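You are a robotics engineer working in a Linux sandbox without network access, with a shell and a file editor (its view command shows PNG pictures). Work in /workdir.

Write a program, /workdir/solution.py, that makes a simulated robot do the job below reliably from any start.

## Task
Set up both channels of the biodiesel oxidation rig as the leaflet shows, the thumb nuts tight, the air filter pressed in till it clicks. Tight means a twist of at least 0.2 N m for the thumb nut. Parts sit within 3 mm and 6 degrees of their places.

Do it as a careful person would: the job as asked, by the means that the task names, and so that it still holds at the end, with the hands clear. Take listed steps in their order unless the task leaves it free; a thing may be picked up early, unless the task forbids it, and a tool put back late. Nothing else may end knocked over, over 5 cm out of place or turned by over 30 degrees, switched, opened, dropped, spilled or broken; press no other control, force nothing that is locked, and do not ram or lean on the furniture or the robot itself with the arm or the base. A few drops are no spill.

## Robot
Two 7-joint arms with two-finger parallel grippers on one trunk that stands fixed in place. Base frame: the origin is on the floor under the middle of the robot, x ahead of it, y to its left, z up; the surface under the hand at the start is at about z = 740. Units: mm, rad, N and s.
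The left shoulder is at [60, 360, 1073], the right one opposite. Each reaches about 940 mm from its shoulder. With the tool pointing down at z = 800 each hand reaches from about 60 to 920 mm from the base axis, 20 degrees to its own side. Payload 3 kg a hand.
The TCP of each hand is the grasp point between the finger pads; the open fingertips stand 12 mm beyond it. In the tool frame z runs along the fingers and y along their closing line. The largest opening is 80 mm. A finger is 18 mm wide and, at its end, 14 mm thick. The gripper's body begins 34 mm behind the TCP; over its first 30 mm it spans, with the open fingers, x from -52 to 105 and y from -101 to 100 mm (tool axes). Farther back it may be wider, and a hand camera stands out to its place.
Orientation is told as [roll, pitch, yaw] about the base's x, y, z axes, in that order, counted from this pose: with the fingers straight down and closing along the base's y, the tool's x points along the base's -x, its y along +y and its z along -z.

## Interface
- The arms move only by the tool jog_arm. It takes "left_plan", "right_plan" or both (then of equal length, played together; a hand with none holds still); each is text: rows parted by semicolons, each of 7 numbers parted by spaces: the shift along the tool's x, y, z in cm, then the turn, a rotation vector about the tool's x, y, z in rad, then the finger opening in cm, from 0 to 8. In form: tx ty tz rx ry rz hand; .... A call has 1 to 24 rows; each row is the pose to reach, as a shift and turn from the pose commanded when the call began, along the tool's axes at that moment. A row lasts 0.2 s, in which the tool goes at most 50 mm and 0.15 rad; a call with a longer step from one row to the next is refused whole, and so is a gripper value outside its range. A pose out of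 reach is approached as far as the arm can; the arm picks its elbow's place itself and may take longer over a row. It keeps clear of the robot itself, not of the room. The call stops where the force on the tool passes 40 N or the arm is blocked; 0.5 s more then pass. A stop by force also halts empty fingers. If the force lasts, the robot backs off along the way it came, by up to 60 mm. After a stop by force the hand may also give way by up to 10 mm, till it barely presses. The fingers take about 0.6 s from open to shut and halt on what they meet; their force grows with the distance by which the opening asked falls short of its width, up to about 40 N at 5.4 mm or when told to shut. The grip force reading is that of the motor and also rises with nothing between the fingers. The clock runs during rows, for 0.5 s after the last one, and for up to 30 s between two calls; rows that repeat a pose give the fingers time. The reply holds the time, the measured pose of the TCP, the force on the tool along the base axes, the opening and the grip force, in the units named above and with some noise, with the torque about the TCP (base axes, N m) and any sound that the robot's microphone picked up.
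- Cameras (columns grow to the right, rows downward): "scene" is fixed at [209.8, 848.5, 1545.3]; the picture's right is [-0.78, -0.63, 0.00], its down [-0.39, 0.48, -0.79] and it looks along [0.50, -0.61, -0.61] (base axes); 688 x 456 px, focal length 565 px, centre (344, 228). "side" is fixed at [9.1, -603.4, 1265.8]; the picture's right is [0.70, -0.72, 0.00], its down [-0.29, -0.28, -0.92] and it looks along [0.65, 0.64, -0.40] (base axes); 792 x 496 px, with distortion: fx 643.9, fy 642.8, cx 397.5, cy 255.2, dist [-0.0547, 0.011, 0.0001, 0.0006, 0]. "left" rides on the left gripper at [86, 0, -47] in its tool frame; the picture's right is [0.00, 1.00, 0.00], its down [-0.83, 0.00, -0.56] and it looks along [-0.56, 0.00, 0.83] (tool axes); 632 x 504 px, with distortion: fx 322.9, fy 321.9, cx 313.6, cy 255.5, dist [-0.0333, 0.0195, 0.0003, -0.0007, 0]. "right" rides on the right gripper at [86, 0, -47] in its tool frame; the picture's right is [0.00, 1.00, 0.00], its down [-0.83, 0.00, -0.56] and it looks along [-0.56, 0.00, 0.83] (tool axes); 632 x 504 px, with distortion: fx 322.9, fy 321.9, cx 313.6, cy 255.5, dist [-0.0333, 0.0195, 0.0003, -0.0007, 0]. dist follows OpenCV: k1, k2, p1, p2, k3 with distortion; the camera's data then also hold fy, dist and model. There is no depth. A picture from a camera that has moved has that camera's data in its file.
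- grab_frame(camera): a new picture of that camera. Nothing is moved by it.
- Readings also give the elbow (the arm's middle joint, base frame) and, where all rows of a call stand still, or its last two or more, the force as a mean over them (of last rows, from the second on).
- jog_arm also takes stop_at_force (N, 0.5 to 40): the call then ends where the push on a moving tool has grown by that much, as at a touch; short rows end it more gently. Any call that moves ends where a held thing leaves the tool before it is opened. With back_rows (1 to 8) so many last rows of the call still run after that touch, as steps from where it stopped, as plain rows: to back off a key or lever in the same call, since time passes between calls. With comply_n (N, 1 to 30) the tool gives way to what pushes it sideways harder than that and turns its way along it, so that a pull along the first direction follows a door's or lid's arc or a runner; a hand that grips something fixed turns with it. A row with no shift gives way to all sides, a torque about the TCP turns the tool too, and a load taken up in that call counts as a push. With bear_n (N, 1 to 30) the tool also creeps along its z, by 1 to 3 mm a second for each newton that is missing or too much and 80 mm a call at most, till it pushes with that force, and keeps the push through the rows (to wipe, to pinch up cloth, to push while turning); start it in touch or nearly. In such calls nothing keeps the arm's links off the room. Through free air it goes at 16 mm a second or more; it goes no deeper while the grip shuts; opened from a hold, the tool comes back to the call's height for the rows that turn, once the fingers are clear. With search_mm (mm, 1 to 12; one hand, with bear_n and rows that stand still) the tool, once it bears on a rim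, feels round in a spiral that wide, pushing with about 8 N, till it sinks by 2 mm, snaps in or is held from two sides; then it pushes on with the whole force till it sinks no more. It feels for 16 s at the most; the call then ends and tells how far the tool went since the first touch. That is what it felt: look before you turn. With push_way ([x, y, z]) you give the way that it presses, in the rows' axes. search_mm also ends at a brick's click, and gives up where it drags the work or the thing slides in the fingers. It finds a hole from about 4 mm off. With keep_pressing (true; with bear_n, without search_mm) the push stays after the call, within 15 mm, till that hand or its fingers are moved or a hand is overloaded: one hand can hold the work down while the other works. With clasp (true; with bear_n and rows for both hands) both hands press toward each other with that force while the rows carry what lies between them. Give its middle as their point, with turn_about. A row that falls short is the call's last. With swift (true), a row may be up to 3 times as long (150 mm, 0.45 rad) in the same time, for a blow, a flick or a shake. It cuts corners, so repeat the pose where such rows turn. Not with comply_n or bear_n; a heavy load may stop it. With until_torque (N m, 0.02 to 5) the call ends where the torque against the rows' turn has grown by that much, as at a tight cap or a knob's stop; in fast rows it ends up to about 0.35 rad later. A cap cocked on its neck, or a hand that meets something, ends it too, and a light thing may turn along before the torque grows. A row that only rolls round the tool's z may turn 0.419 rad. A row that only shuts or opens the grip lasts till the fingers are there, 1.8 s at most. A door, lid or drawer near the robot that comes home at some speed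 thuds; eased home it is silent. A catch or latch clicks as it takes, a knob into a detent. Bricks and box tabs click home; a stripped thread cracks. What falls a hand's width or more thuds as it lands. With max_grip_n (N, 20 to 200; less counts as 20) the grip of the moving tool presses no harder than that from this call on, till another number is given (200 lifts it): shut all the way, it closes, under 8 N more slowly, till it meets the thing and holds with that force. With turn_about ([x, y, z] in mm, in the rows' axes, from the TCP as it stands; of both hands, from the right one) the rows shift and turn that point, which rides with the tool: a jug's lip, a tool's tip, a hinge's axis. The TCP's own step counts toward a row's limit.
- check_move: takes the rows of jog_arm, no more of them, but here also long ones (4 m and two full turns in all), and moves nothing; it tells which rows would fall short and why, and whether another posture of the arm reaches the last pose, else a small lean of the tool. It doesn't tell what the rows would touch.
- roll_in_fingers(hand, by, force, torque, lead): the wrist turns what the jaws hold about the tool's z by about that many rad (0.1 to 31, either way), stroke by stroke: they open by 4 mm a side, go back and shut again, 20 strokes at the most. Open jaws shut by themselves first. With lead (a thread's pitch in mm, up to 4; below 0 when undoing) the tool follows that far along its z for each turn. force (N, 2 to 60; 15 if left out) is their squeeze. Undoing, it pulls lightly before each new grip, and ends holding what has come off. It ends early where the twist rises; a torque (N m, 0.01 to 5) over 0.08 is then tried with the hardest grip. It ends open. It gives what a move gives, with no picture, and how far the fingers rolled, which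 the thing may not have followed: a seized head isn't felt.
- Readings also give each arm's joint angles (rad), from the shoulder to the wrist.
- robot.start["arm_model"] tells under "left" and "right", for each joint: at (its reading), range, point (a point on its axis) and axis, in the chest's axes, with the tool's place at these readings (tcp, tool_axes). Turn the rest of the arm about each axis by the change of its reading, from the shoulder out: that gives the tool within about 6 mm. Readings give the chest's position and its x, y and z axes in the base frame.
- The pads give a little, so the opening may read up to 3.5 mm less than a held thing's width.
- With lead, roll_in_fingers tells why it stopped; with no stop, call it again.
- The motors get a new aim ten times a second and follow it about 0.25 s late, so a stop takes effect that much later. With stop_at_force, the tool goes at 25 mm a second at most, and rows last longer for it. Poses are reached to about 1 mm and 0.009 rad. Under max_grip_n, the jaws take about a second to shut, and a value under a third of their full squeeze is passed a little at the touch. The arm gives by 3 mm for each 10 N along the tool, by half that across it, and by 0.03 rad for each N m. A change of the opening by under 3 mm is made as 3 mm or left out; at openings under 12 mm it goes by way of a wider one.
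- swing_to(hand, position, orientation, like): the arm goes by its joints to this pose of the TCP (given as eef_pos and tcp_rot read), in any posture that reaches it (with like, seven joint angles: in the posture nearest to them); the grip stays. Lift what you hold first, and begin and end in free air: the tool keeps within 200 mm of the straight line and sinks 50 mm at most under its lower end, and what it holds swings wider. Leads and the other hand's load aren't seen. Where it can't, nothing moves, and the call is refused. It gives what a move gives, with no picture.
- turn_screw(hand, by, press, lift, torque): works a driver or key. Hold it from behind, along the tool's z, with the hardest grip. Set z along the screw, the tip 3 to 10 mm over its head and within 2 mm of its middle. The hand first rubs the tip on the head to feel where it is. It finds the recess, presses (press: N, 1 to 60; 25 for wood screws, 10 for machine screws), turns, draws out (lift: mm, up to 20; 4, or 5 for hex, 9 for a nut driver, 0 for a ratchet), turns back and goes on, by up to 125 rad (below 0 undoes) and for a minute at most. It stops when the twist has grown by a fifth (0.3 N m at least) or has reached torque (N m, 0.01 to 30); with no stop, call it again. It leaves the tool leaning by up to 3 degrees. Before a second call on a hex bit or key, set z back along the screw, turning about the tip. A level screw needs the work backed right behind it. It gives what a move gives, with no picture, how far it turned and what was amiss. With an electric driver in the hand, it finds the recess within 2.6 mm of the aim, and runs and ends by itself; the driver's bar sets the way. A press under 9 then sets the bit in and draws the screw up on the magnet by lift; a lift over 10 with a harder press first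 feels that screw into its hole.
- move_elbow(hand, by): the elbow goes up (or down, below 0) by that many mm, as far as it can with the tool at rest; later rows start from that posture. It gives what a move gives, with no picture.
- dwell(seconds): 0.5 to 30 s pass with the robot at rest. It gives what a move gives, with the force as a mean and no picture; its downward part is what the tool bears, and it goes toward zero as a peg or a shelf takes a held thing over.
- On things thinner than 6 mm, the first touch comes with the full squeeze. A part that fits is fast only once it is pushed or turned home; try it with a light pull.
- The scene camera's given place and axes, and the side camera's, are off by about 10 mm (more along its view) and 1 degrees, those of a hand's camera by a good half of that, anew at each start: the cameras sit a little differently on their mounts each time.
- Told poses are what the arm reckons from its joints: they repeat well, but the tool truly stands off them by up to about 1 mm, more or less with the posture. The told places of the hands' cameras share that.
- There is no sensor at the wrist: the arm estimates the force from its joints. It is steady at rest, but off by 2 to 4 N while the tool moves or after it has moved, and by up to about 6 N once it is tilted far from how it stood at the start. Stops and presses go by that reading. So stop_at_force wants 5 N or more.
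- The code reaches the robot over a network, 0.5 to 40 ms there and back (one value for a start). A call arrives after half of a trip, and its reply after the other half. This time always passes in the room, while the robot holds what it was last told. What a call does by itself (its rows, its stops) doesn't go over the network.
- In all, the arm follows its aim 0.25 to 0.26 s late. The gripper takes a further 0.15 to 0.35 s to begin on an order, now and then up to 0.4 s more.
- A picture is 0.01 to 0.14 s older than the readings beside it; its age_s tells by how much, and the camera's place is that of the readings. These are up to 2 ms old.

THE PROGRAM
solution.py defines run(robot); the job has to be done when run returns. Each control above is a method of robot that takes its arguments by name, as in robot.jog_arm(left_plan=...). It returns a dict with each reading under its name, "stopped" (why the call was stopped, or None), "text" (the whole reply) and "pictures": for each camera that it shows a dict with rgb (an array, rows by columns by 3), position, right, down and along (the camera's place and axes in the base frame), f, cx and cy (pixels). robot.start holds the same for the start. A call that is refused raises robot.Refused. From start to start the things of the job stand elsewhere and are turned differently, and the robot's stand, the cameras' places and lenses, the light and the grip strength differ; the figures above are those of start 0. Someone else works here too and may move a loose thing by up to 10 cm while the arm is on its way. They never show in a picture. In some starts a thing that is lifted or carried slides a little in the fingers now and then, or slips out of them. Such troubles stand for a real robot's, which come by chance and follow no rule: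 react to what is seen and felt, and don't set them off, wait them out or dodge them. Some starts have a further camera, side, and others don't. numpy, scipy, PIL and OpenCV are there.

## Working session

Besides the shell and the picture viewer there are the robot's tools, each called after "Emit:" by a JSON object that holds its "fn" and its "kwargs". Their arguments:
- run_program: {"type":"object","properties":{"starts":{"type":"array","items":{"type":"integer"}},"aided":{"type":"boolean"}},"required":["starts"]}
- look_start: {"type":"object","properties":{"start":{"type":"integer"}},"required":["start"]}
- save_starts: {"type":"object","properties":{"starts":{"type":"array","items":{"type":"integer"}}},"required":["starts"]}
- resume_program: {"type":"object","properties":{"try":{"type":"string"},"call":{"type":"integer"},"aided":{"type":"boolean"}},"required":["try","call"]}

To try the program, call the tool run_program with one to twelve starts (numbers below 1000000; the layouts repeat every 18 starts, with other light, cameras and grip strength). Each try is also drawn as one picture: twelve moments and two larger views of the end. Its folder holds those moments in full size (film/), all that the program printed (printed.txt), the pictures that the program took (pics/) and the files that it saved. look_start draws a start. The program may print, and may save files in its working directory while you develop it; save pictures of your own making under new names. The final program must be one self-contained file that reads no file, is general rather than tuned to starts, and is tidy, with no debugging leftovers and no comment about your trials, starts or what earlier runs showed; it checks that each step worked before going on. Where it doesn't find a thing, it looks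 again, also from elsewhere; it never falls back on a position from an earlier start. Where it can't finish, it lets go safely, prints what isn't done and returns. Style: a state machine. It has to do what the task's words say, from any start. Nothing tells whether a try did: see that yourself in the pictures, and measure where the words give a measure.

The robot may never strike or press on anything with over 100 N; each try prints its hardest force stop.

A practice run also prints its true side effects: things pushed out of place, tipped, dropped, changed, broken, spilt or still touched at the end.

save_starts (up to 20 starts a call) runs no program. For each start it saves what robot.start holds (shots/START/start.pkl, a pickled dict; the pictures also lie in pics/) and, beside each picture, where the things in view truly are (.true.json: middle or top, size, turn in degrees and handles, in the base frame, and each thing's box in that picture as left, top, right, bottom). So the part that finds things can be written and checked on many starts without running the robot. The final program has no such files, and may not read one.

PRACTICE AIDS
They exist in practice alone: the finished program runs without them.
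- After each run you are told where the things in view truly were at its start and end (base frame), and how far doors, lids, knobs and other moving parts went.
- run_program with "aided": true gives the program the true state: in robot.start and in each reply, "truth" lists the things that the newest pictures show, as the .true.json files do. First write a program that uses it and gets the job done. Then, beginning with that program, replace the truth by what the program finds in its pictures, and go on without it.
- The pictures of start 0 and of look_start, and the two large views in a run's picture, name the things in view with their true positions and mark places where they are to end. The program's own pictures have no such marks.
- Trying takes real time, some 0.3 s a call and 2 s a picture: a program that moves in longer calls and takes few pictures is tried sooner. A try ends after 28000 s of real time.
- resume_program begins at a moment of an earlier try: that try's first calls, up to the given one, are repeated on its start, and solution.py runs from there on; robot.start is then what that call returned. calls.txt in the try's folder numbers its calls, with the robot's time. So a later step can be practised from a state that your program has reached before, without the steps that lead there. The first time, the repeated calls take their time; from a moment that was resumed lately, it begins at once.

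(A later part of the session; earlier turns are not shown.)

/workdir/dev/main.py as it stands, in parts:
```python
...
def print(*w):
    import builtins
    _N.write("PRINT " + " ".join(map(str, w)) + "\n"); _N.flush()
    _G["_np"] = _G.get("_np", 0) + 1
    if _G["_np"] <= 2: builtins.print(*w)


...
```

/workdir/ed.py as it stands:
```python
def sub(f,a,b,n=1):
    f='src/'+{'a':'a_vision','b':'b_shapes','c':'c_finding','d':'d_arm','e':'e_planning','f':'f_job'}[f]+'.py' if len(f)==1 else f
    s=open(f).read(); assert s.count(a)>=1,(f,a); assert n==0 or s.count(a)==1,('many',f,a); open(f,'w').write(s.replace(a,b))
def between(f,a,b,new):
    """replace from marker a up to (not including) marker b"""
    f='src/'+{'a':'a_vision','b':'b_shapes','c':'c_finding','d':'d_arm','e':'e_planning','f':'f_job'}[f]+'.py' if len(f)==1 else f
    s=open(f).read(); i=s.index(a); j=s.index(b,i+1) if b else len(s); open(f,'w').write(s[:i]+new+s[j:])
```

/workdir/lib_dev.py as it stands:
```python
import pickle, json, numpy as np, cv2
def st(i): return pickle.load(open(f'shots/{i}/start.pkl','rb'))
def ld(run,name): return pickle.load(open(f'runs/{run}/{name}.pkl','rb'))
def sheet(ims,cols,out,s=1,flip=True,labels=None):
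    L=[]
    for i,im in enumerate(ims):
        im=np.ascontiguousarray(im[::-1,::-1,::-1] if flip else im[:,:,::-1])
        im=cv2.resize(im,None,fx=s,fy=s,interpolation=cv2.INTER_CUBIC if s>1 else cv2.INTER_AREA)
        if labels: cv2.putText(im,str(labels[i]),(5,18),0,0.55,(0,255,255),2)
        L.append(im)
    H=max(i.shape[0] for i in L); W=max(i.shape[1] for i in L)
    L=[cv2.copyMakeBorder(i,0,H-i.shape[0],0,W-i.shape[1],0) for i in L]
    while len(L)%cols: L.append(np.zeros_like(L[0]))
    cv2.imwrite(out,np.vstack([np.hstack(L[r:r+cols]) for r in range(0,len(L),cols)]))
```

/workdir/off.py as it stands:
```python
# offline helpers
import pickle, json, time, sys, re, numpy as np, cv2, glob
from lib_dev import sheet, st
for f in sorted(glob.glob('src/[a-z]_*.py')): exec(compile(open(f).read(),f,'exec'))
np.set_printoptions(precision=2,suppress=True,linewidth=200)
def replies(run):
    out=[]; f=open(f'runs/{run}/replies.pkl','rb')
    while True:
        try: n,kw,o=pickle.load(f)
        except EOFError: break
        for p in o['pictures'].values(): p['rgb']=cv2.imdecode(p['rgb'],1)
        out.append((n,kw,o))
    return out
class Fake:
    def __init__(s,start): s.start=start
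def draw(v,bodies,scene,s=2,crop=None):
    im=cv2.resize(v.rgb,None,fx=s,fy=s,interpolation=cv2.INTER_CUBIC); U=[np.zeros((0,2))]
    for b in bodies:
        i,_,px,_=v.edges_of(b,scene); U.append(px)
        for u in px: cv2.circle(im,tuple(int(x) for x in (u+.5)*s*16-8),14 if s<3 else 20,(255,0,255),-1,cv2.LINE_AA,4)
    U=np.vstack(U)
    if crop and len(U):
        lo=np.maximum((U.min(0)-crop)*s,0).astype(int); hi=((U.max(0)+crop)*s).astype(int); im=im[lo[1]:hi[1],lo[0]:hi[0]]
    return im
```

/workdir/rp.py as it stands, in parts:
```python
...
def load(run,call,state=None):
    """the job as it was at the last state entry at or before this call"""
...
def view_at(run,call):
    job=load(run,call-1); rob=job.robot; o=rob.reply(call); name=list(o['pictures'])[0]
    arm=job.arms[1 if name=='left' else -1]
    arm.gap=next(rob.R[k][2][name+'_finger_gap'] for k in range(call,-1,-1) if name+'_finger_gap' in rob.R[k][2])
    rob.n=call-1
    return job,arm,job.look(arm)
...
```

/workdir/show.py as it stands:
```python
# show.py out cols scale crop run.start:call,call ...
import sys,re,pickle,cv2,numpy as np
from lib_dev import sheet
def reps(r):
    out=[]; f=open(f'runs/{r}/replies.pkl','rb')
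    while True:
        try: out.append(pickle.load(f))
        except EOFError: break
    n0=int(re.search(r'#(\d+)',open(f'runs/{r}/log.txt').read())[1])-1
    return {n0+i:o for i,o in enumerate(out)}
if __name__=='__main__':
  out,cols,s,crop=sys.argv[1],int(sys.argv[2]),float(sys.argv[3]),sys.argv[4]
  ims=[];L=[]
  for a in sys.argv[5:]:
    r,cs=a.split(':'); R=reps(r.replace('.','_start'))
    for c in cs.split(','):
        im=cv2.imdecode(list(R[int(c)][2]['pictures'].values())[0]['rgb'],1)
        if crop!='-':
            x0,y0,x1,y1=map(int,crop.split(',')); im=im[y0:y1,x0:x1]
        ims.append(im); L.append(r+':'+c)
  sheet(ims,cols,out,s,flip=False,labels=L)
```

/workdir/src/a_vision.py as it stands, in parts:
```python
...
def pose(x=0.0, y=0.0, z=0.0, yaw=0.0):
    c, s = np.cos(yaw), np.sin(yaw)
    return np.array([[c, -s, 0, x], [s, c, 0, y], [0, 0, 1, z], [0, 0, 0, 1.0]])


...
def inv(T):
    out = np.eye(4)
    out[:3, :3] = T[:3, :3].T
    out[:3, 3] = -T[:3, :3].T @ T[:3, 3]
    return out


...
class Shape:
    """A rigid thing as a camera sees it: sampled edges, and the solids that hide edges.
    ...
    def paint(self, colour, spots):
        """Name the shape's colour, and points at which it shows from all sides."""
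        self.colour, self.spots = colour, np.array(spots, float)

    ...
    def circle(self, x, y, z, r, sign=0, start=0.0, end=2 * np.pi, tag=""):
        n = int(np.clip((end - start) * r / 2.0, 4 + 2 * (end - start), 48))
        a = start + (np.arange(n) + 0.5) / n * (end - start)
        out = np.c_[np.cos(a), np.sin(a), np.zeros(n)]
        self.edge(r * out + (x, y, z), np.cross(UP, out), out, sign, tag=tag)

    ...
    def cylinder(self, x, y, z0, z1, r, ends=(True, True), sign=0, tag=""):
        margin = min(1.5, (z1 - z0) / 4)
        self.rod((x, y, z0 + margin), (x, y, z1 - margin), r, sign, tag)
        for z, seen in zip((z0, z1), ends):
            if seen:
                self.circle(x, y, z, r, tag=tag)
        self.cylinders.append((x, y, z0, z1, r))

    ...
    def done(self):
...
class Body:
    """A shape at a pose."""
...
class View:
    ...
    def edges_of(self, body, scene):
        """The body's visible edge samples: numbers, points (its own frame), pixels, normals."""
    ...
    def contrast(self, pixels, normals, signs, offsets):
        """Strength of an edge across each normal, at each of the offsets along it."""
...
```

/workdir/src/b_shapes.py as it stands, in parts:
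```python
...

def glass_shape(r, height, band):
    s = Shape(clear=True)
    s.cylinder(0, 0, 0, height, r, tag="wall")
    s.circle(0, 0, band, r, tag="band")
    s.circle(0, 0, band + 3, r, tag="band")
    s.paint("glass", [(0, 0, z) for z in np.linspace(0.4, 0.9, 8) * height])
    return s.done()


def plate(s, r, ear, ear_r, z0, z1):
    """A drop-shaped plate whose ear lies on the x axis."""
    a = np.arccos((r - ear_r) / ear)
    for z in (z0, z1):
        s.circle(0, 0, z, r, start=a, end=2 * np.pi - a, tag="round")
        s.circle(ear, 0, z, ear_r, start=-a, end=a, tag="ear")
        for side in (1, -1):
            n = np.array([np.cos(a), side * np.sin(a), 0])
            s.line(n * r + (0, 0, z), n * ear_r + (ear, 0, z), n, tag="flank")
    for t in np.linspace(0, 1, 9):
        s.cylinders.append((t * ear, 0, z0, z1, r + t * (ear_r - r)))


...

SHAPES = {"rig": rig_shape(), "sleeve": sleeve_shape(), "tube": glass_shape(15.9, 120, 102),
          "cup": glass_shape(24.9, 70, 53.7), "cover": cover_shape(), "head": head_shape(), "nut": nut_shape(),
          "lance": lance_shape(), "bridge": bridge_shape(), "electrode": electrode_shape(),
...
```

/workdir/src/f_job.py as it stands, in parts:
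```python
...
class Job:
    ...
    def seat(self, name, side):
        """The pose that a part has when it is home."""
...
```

View /workdir/v/a.png

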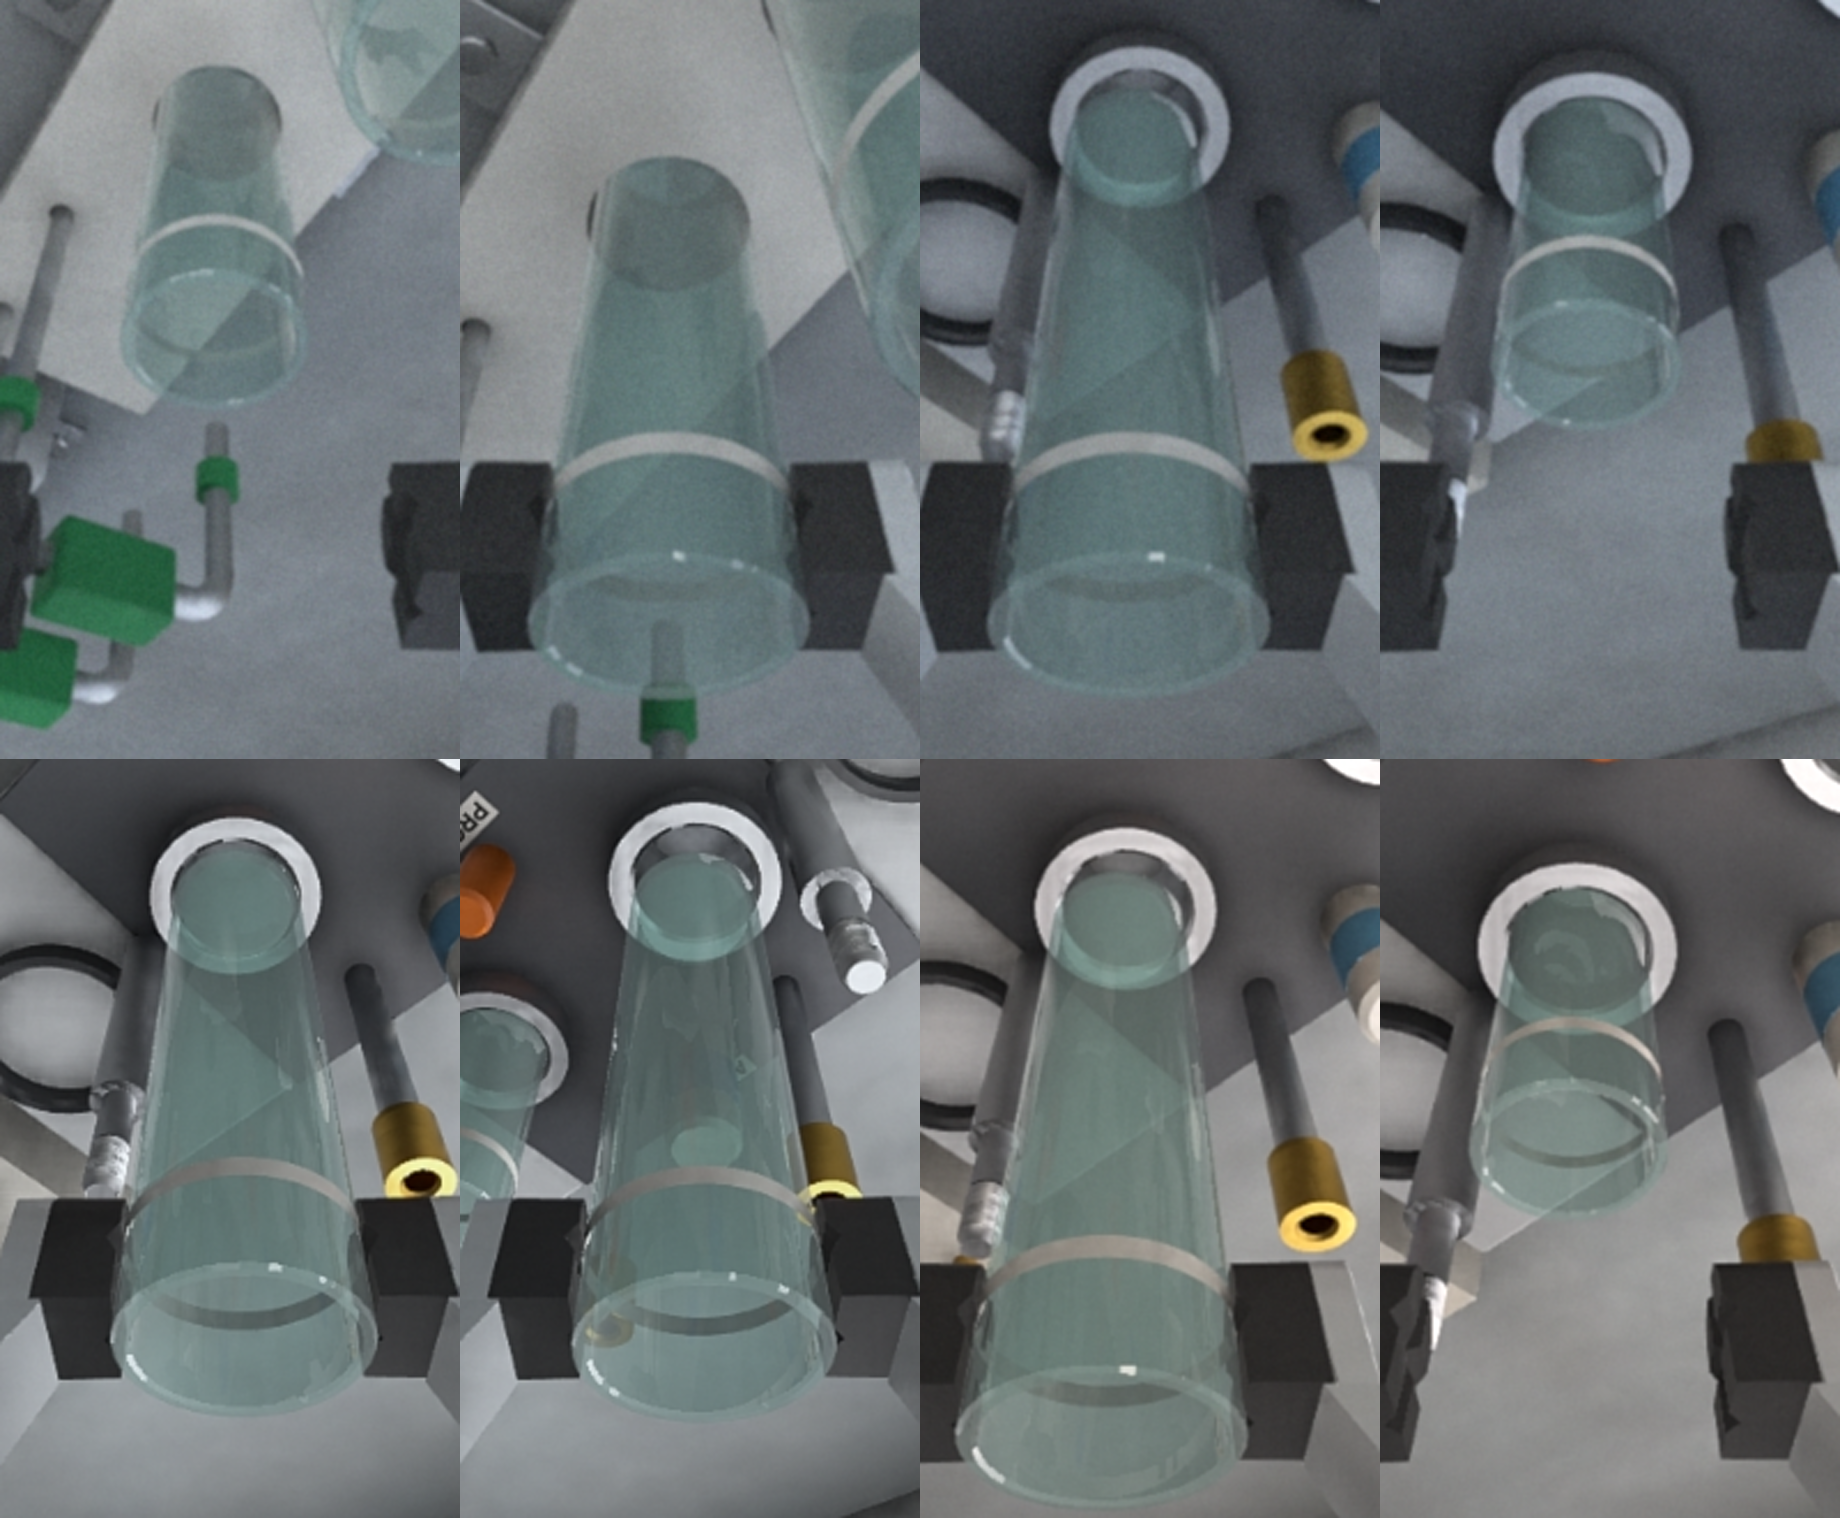

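```bash
cd /workdir && cat > m2.py <<'E'
from rp import *
ims=[]
for run,call in (('010.13',91),('010.13',95),('010.13',97),('010.5',97),('010.5',104)):
    job,arm,v=view_at(run,call)
    p=job.part
    if call in (91,95,104): 
        j0=load(run,call,'approach'); p.T=j0.part.T
    else: 
        j0=load(run,call,'approach'); held=inv(j0.hold.take)@j0.part.T; p.T=v.T@inv(arm.mount)@held
    print(p.T[:3,3]-job.rig.T[:3,3])
    im=draw(v,[p],job.scene,3.5)
    ims.append(im[int(150*3.5):int(480*3.5),int(245*3.5):int(385*3.5)])
sheet(ims[:4],4,'v/a.png',flip=False)
E
python3 m2.py
```

```text
[ 49.55 297.12   6.  ]
[ 49.55 297.12   6.  ]
[ -2.3  -41.15  80.47]
[ -0.99 -42.37  78.16]
[ 49.35 357.29   6.  ]
```

View /workdir/v/a.png

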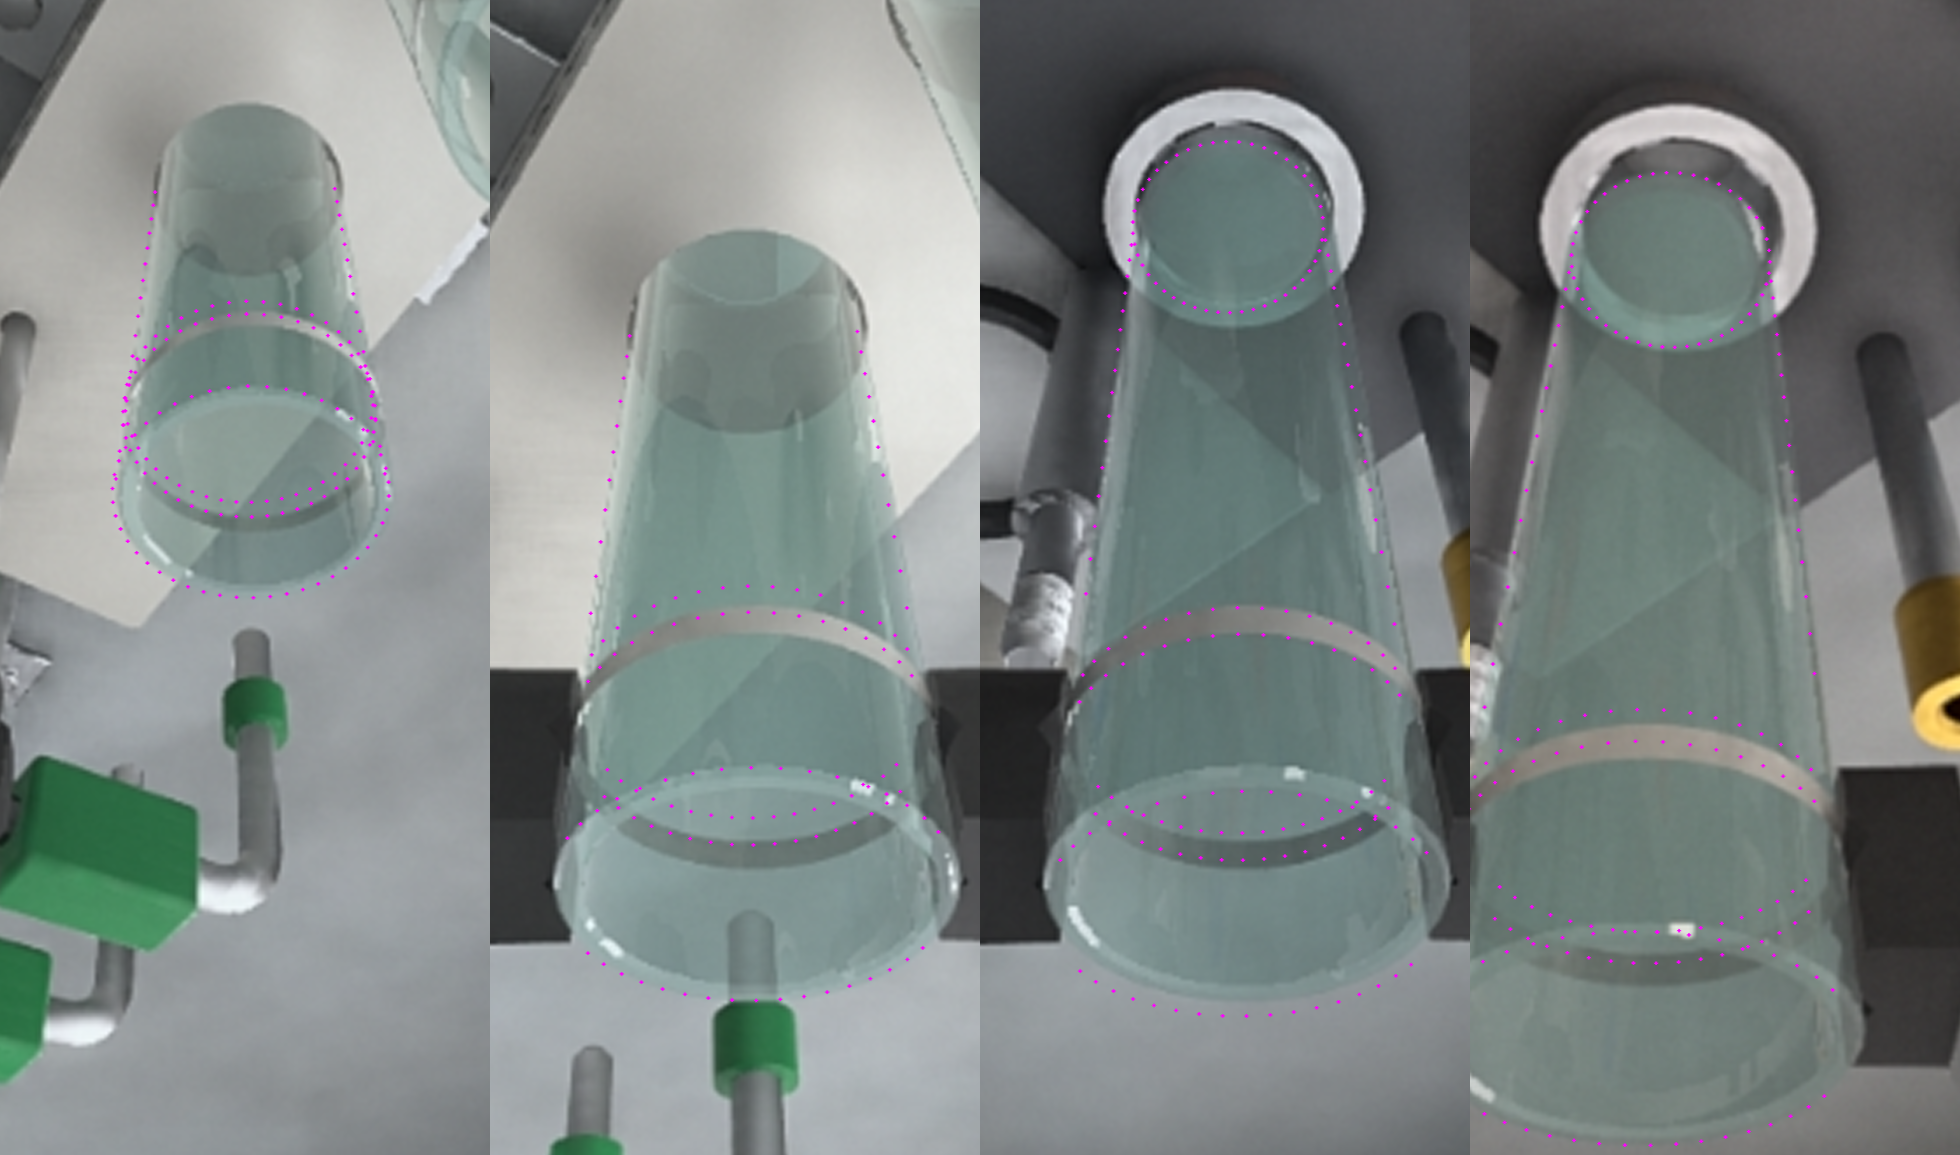

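```bash
cd /workdir && cat > m3.py <<'E'
from rp import *
def circ(v,T,z,r,scene,part):
    s=Shape(clear=True); s.circle(0,0,z,r); s.done(); b=Body(s,T)
    i,pts,px,n=v.edges_of(b,[x for x in scene if x is not part])
    if len(i)<5: return 0
    return np.minimum(v.contrast(px,n,np.zeros(len(i)),np.array([0.]))[:,0],1.5).mean()
def scan(items,zs,rs,label):
    A=np.array([[np.mean([circ(v,T,z,r,sc,p) for v,T,sc,p in items]) for r in rs] for z in zs])
    print(label,'r',np.array(rs))
    for z,row in zip(zs,A): print('%6.1f'%z,' '.join('%3.0f'%(100*x) for x in row))
it=[]
for run,call,y in (('010.13',91,297),('010.13',104,357),('010.5',91,297),('010.5',104,357),('010.0',91,297),('010.0',107,357)):
    job,arm,v=view_at(run,call); it.append((v,job.rig.T@pose(50,y,6),job.scene,job.part))
scan(it,np.arange(102,110,.5),[15.5,15.75,16,16.25,16.5],'tube band')
scan(it,np.arange(118.5,121.6,.5),np.arange(13,16.8,.4),'tube top')
it=[]
for run,call,p in (('010.0',123,(609,402)),('010.0',137,(596,-307)),('010.0',127,(609,402)),('010.0',141,(596,-307))):
    job,arm,v=view_at(run,call); it.append((v,load(run,call+4,'carry').part.T,job.scene,job.part)); print((it[-1][1]-job.rig.T)[:3,3]+(725,50,0))
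scan(it,np.arange(51,60,.5),[24.5,24.75,25,25.25,25.5],'cup band')
scan(it,np.arange(68.5,71.6,.5),np.arange(22,25.8,.4),'cup top')
scan(it,np.arange(-1,6,1.),np.arange(22,25.8,.4),'cup foot')
E
python3 m3.py; python3 show.py v/a.png 4 1.6 170,110,460,500 010.0:123,127,129,134,137,141,143,148
```

```text
tube band r [15.5  15.75 16.   16.25 16.5 ]
 102.0  56  55  48  41  36
 102.5  52  56  57  53  49
 103.0  47  55  63  68  65
 103.5  44  56  68  74  72
 104.0  53  57  65  69  66
 104.5  70  56  54  54  53
 105.0  74  61  45  41  45
 105.5  64  59  50  47  49
 106.0  52  56  62  64  63
 106.5  50  61  71  75  71
 107.0  53  63  69  71  66
 107.5  53  57  58  57  55
 108.0  47  45  43  43  45
 108.5  38  34  34  36  38
 109.0  30  30  30  32  33
 109.5  27  28  28  30  30
tube top r [13.  13.4 13.8 14.2 14.6 15.  15.4 15.8 16.2 16.6]
 118.5  35  53  70  84  88  83  88  76  60  52
 119.0  33  65  90  90  76  74  72  78  74  55
 119.5  46  74  91  86  69  65  67  78  73  52
 120.0  60  73  80  74  65  66  69  63  58  50
 120.5  63  67  64  61  69  70  61  51  45  45
 121.0  59  60  55  59  65  62  52  43  40  39
 121.5  56  53  55  52  53  51  46  40  37  37
[609.23 402.43   0.  ]
[ 594.13 -307.03    0.  ]
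[609.23 402.43   0.  ]
[ 594.13 -307.03    0.  ]
cup band r [24.5  24.75 25.   25.25 25.5 ]
  51.0  33  26  20  18  16
  51.5  38  32  24  19  17
  52.0  42  39  30  23  19
  52.5  50  45  39  29  23
  53.0  57  57  52  44  30
  53.5  47  60  68  66  54
  54.0  32  46  70  76  71
  54.5  44  34  39  56  65
  55.0  50  37  22  29  43
  55.5  52  43  30  20  31
  56.0  62  56  46  34  28
  56.5  58  67  69  62  48
  57.0  41  64  82  83  74
  57.5  43  47  54  65  68
  58.0  33  32  34  40  49
  58.5  27  26  27  31  37
  59.0  23  22  24  27  29
  59.5  20  19  22  25  27
cup top r [22.  22.4 22.8 23.2 23.6 24.  24.4 24.8 25.2 25.6]
  68.5  38  43  52  67  82  89  81  70  54  56
  69.0  36  55  72  82  78  87  98  88  77  65
  69.5  38  70  94  98  85  82  86 100  86  72
  70.0  60  76 100 103  81  60  97 100  91  76
  70.5  71  75  75  82  91  87  86  74  61  52
  71.0  70  66  71  86  84  70  58  52  52  54
  71.5  61  59  63  67  63  57  50  50  51  46
cup foot r [22.  22.4 22.8 23.2 23.6 24.  24.4 24.8 25.2 25.6]
  -1.0  17  18  23  31  33  32  37  41  41  40
   0.0  18  18  22  29  35  35  46  54  53  46
   1.0  22  22  22  29  44  51  55  60  51  36
   2.0  22  26  36  49  57  52  44  42  38  31
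   3.0  28  49  60  55  42  31  27  32  36  34
   4.0  49  52  47  36  28  23  27  32  34  33
   5.0  42  34  27  26  28  26  26  30  31  30
```

View /workdir/v/a.png

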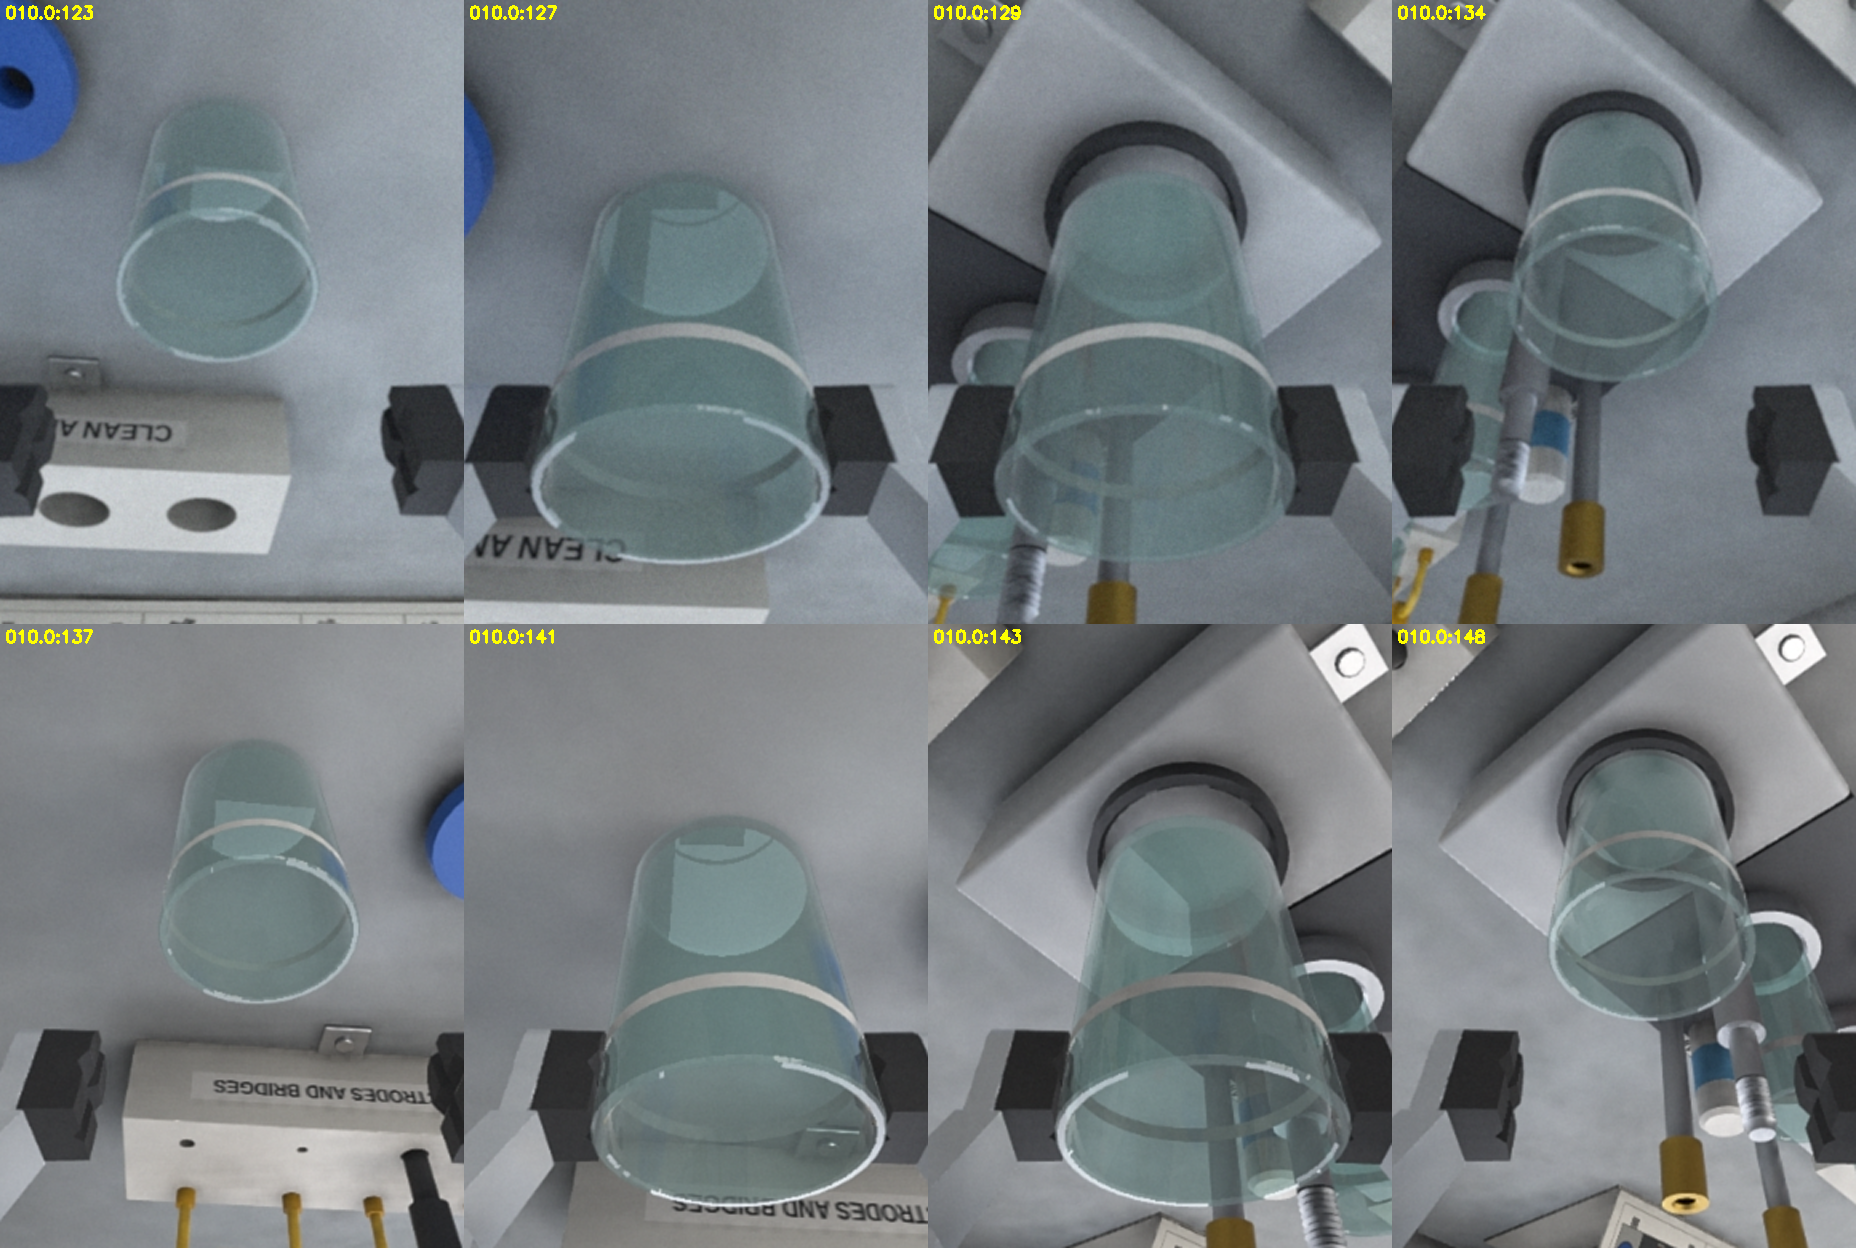

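```bash
cd /workdir && python3 - <<'E'
from ed import *
between('b','def glass_shape','def plate','''def glass_shape(r, height):
    s = Shape(clear=True)
    s.cylinder(0, 0, 0.4, height - 0.3, r - 0.15, tag="wall")
    s.circle(0, 0, height - 0.3, r - 2, tag="bore")
    s.circle(0, 0, height - 16, r + 0.2, tag="band")
    s.circle(0, 0, height - 13, r + 0.2, tag="band")
    s.paint("glass", [(0, 0, z) for z in np.linspace(0.4, 0.9, 8) * height])
    return s.done()


''')
sub('b','glass_shape(15.9, 120, 102)','glass_shape(16, 120)')
sub('b','glass_shape(24.9, 70, 53.7)','glass_shape(25, 70)')
E
cat > m2.py <<'E'
from rp import *
ims=[]
for run,call in (('010.0',266),('010.0',277),('010.0',250),('010.0',186)):
    job,arm,v=view_at(run,call)
    if call in (266,250): job.part.T=job.seat(*job.todo[0])
    ims.append(cv2.resize(v.rgb[150:420,210:420],None,fx=4,fy=4,interpolation=cv2.INTER_CUBIC))
    if call in (266,): ims.append(draw(v,job.parts,job.scene,4)[600:1680,840:1680])
sheet(ims[:2],2,'v/a.png',flip=False)
sheet(ims[2:],3,'v/b.png',0.75,flip=False)
E
python3 m2.py
```

```text
(no output)
```

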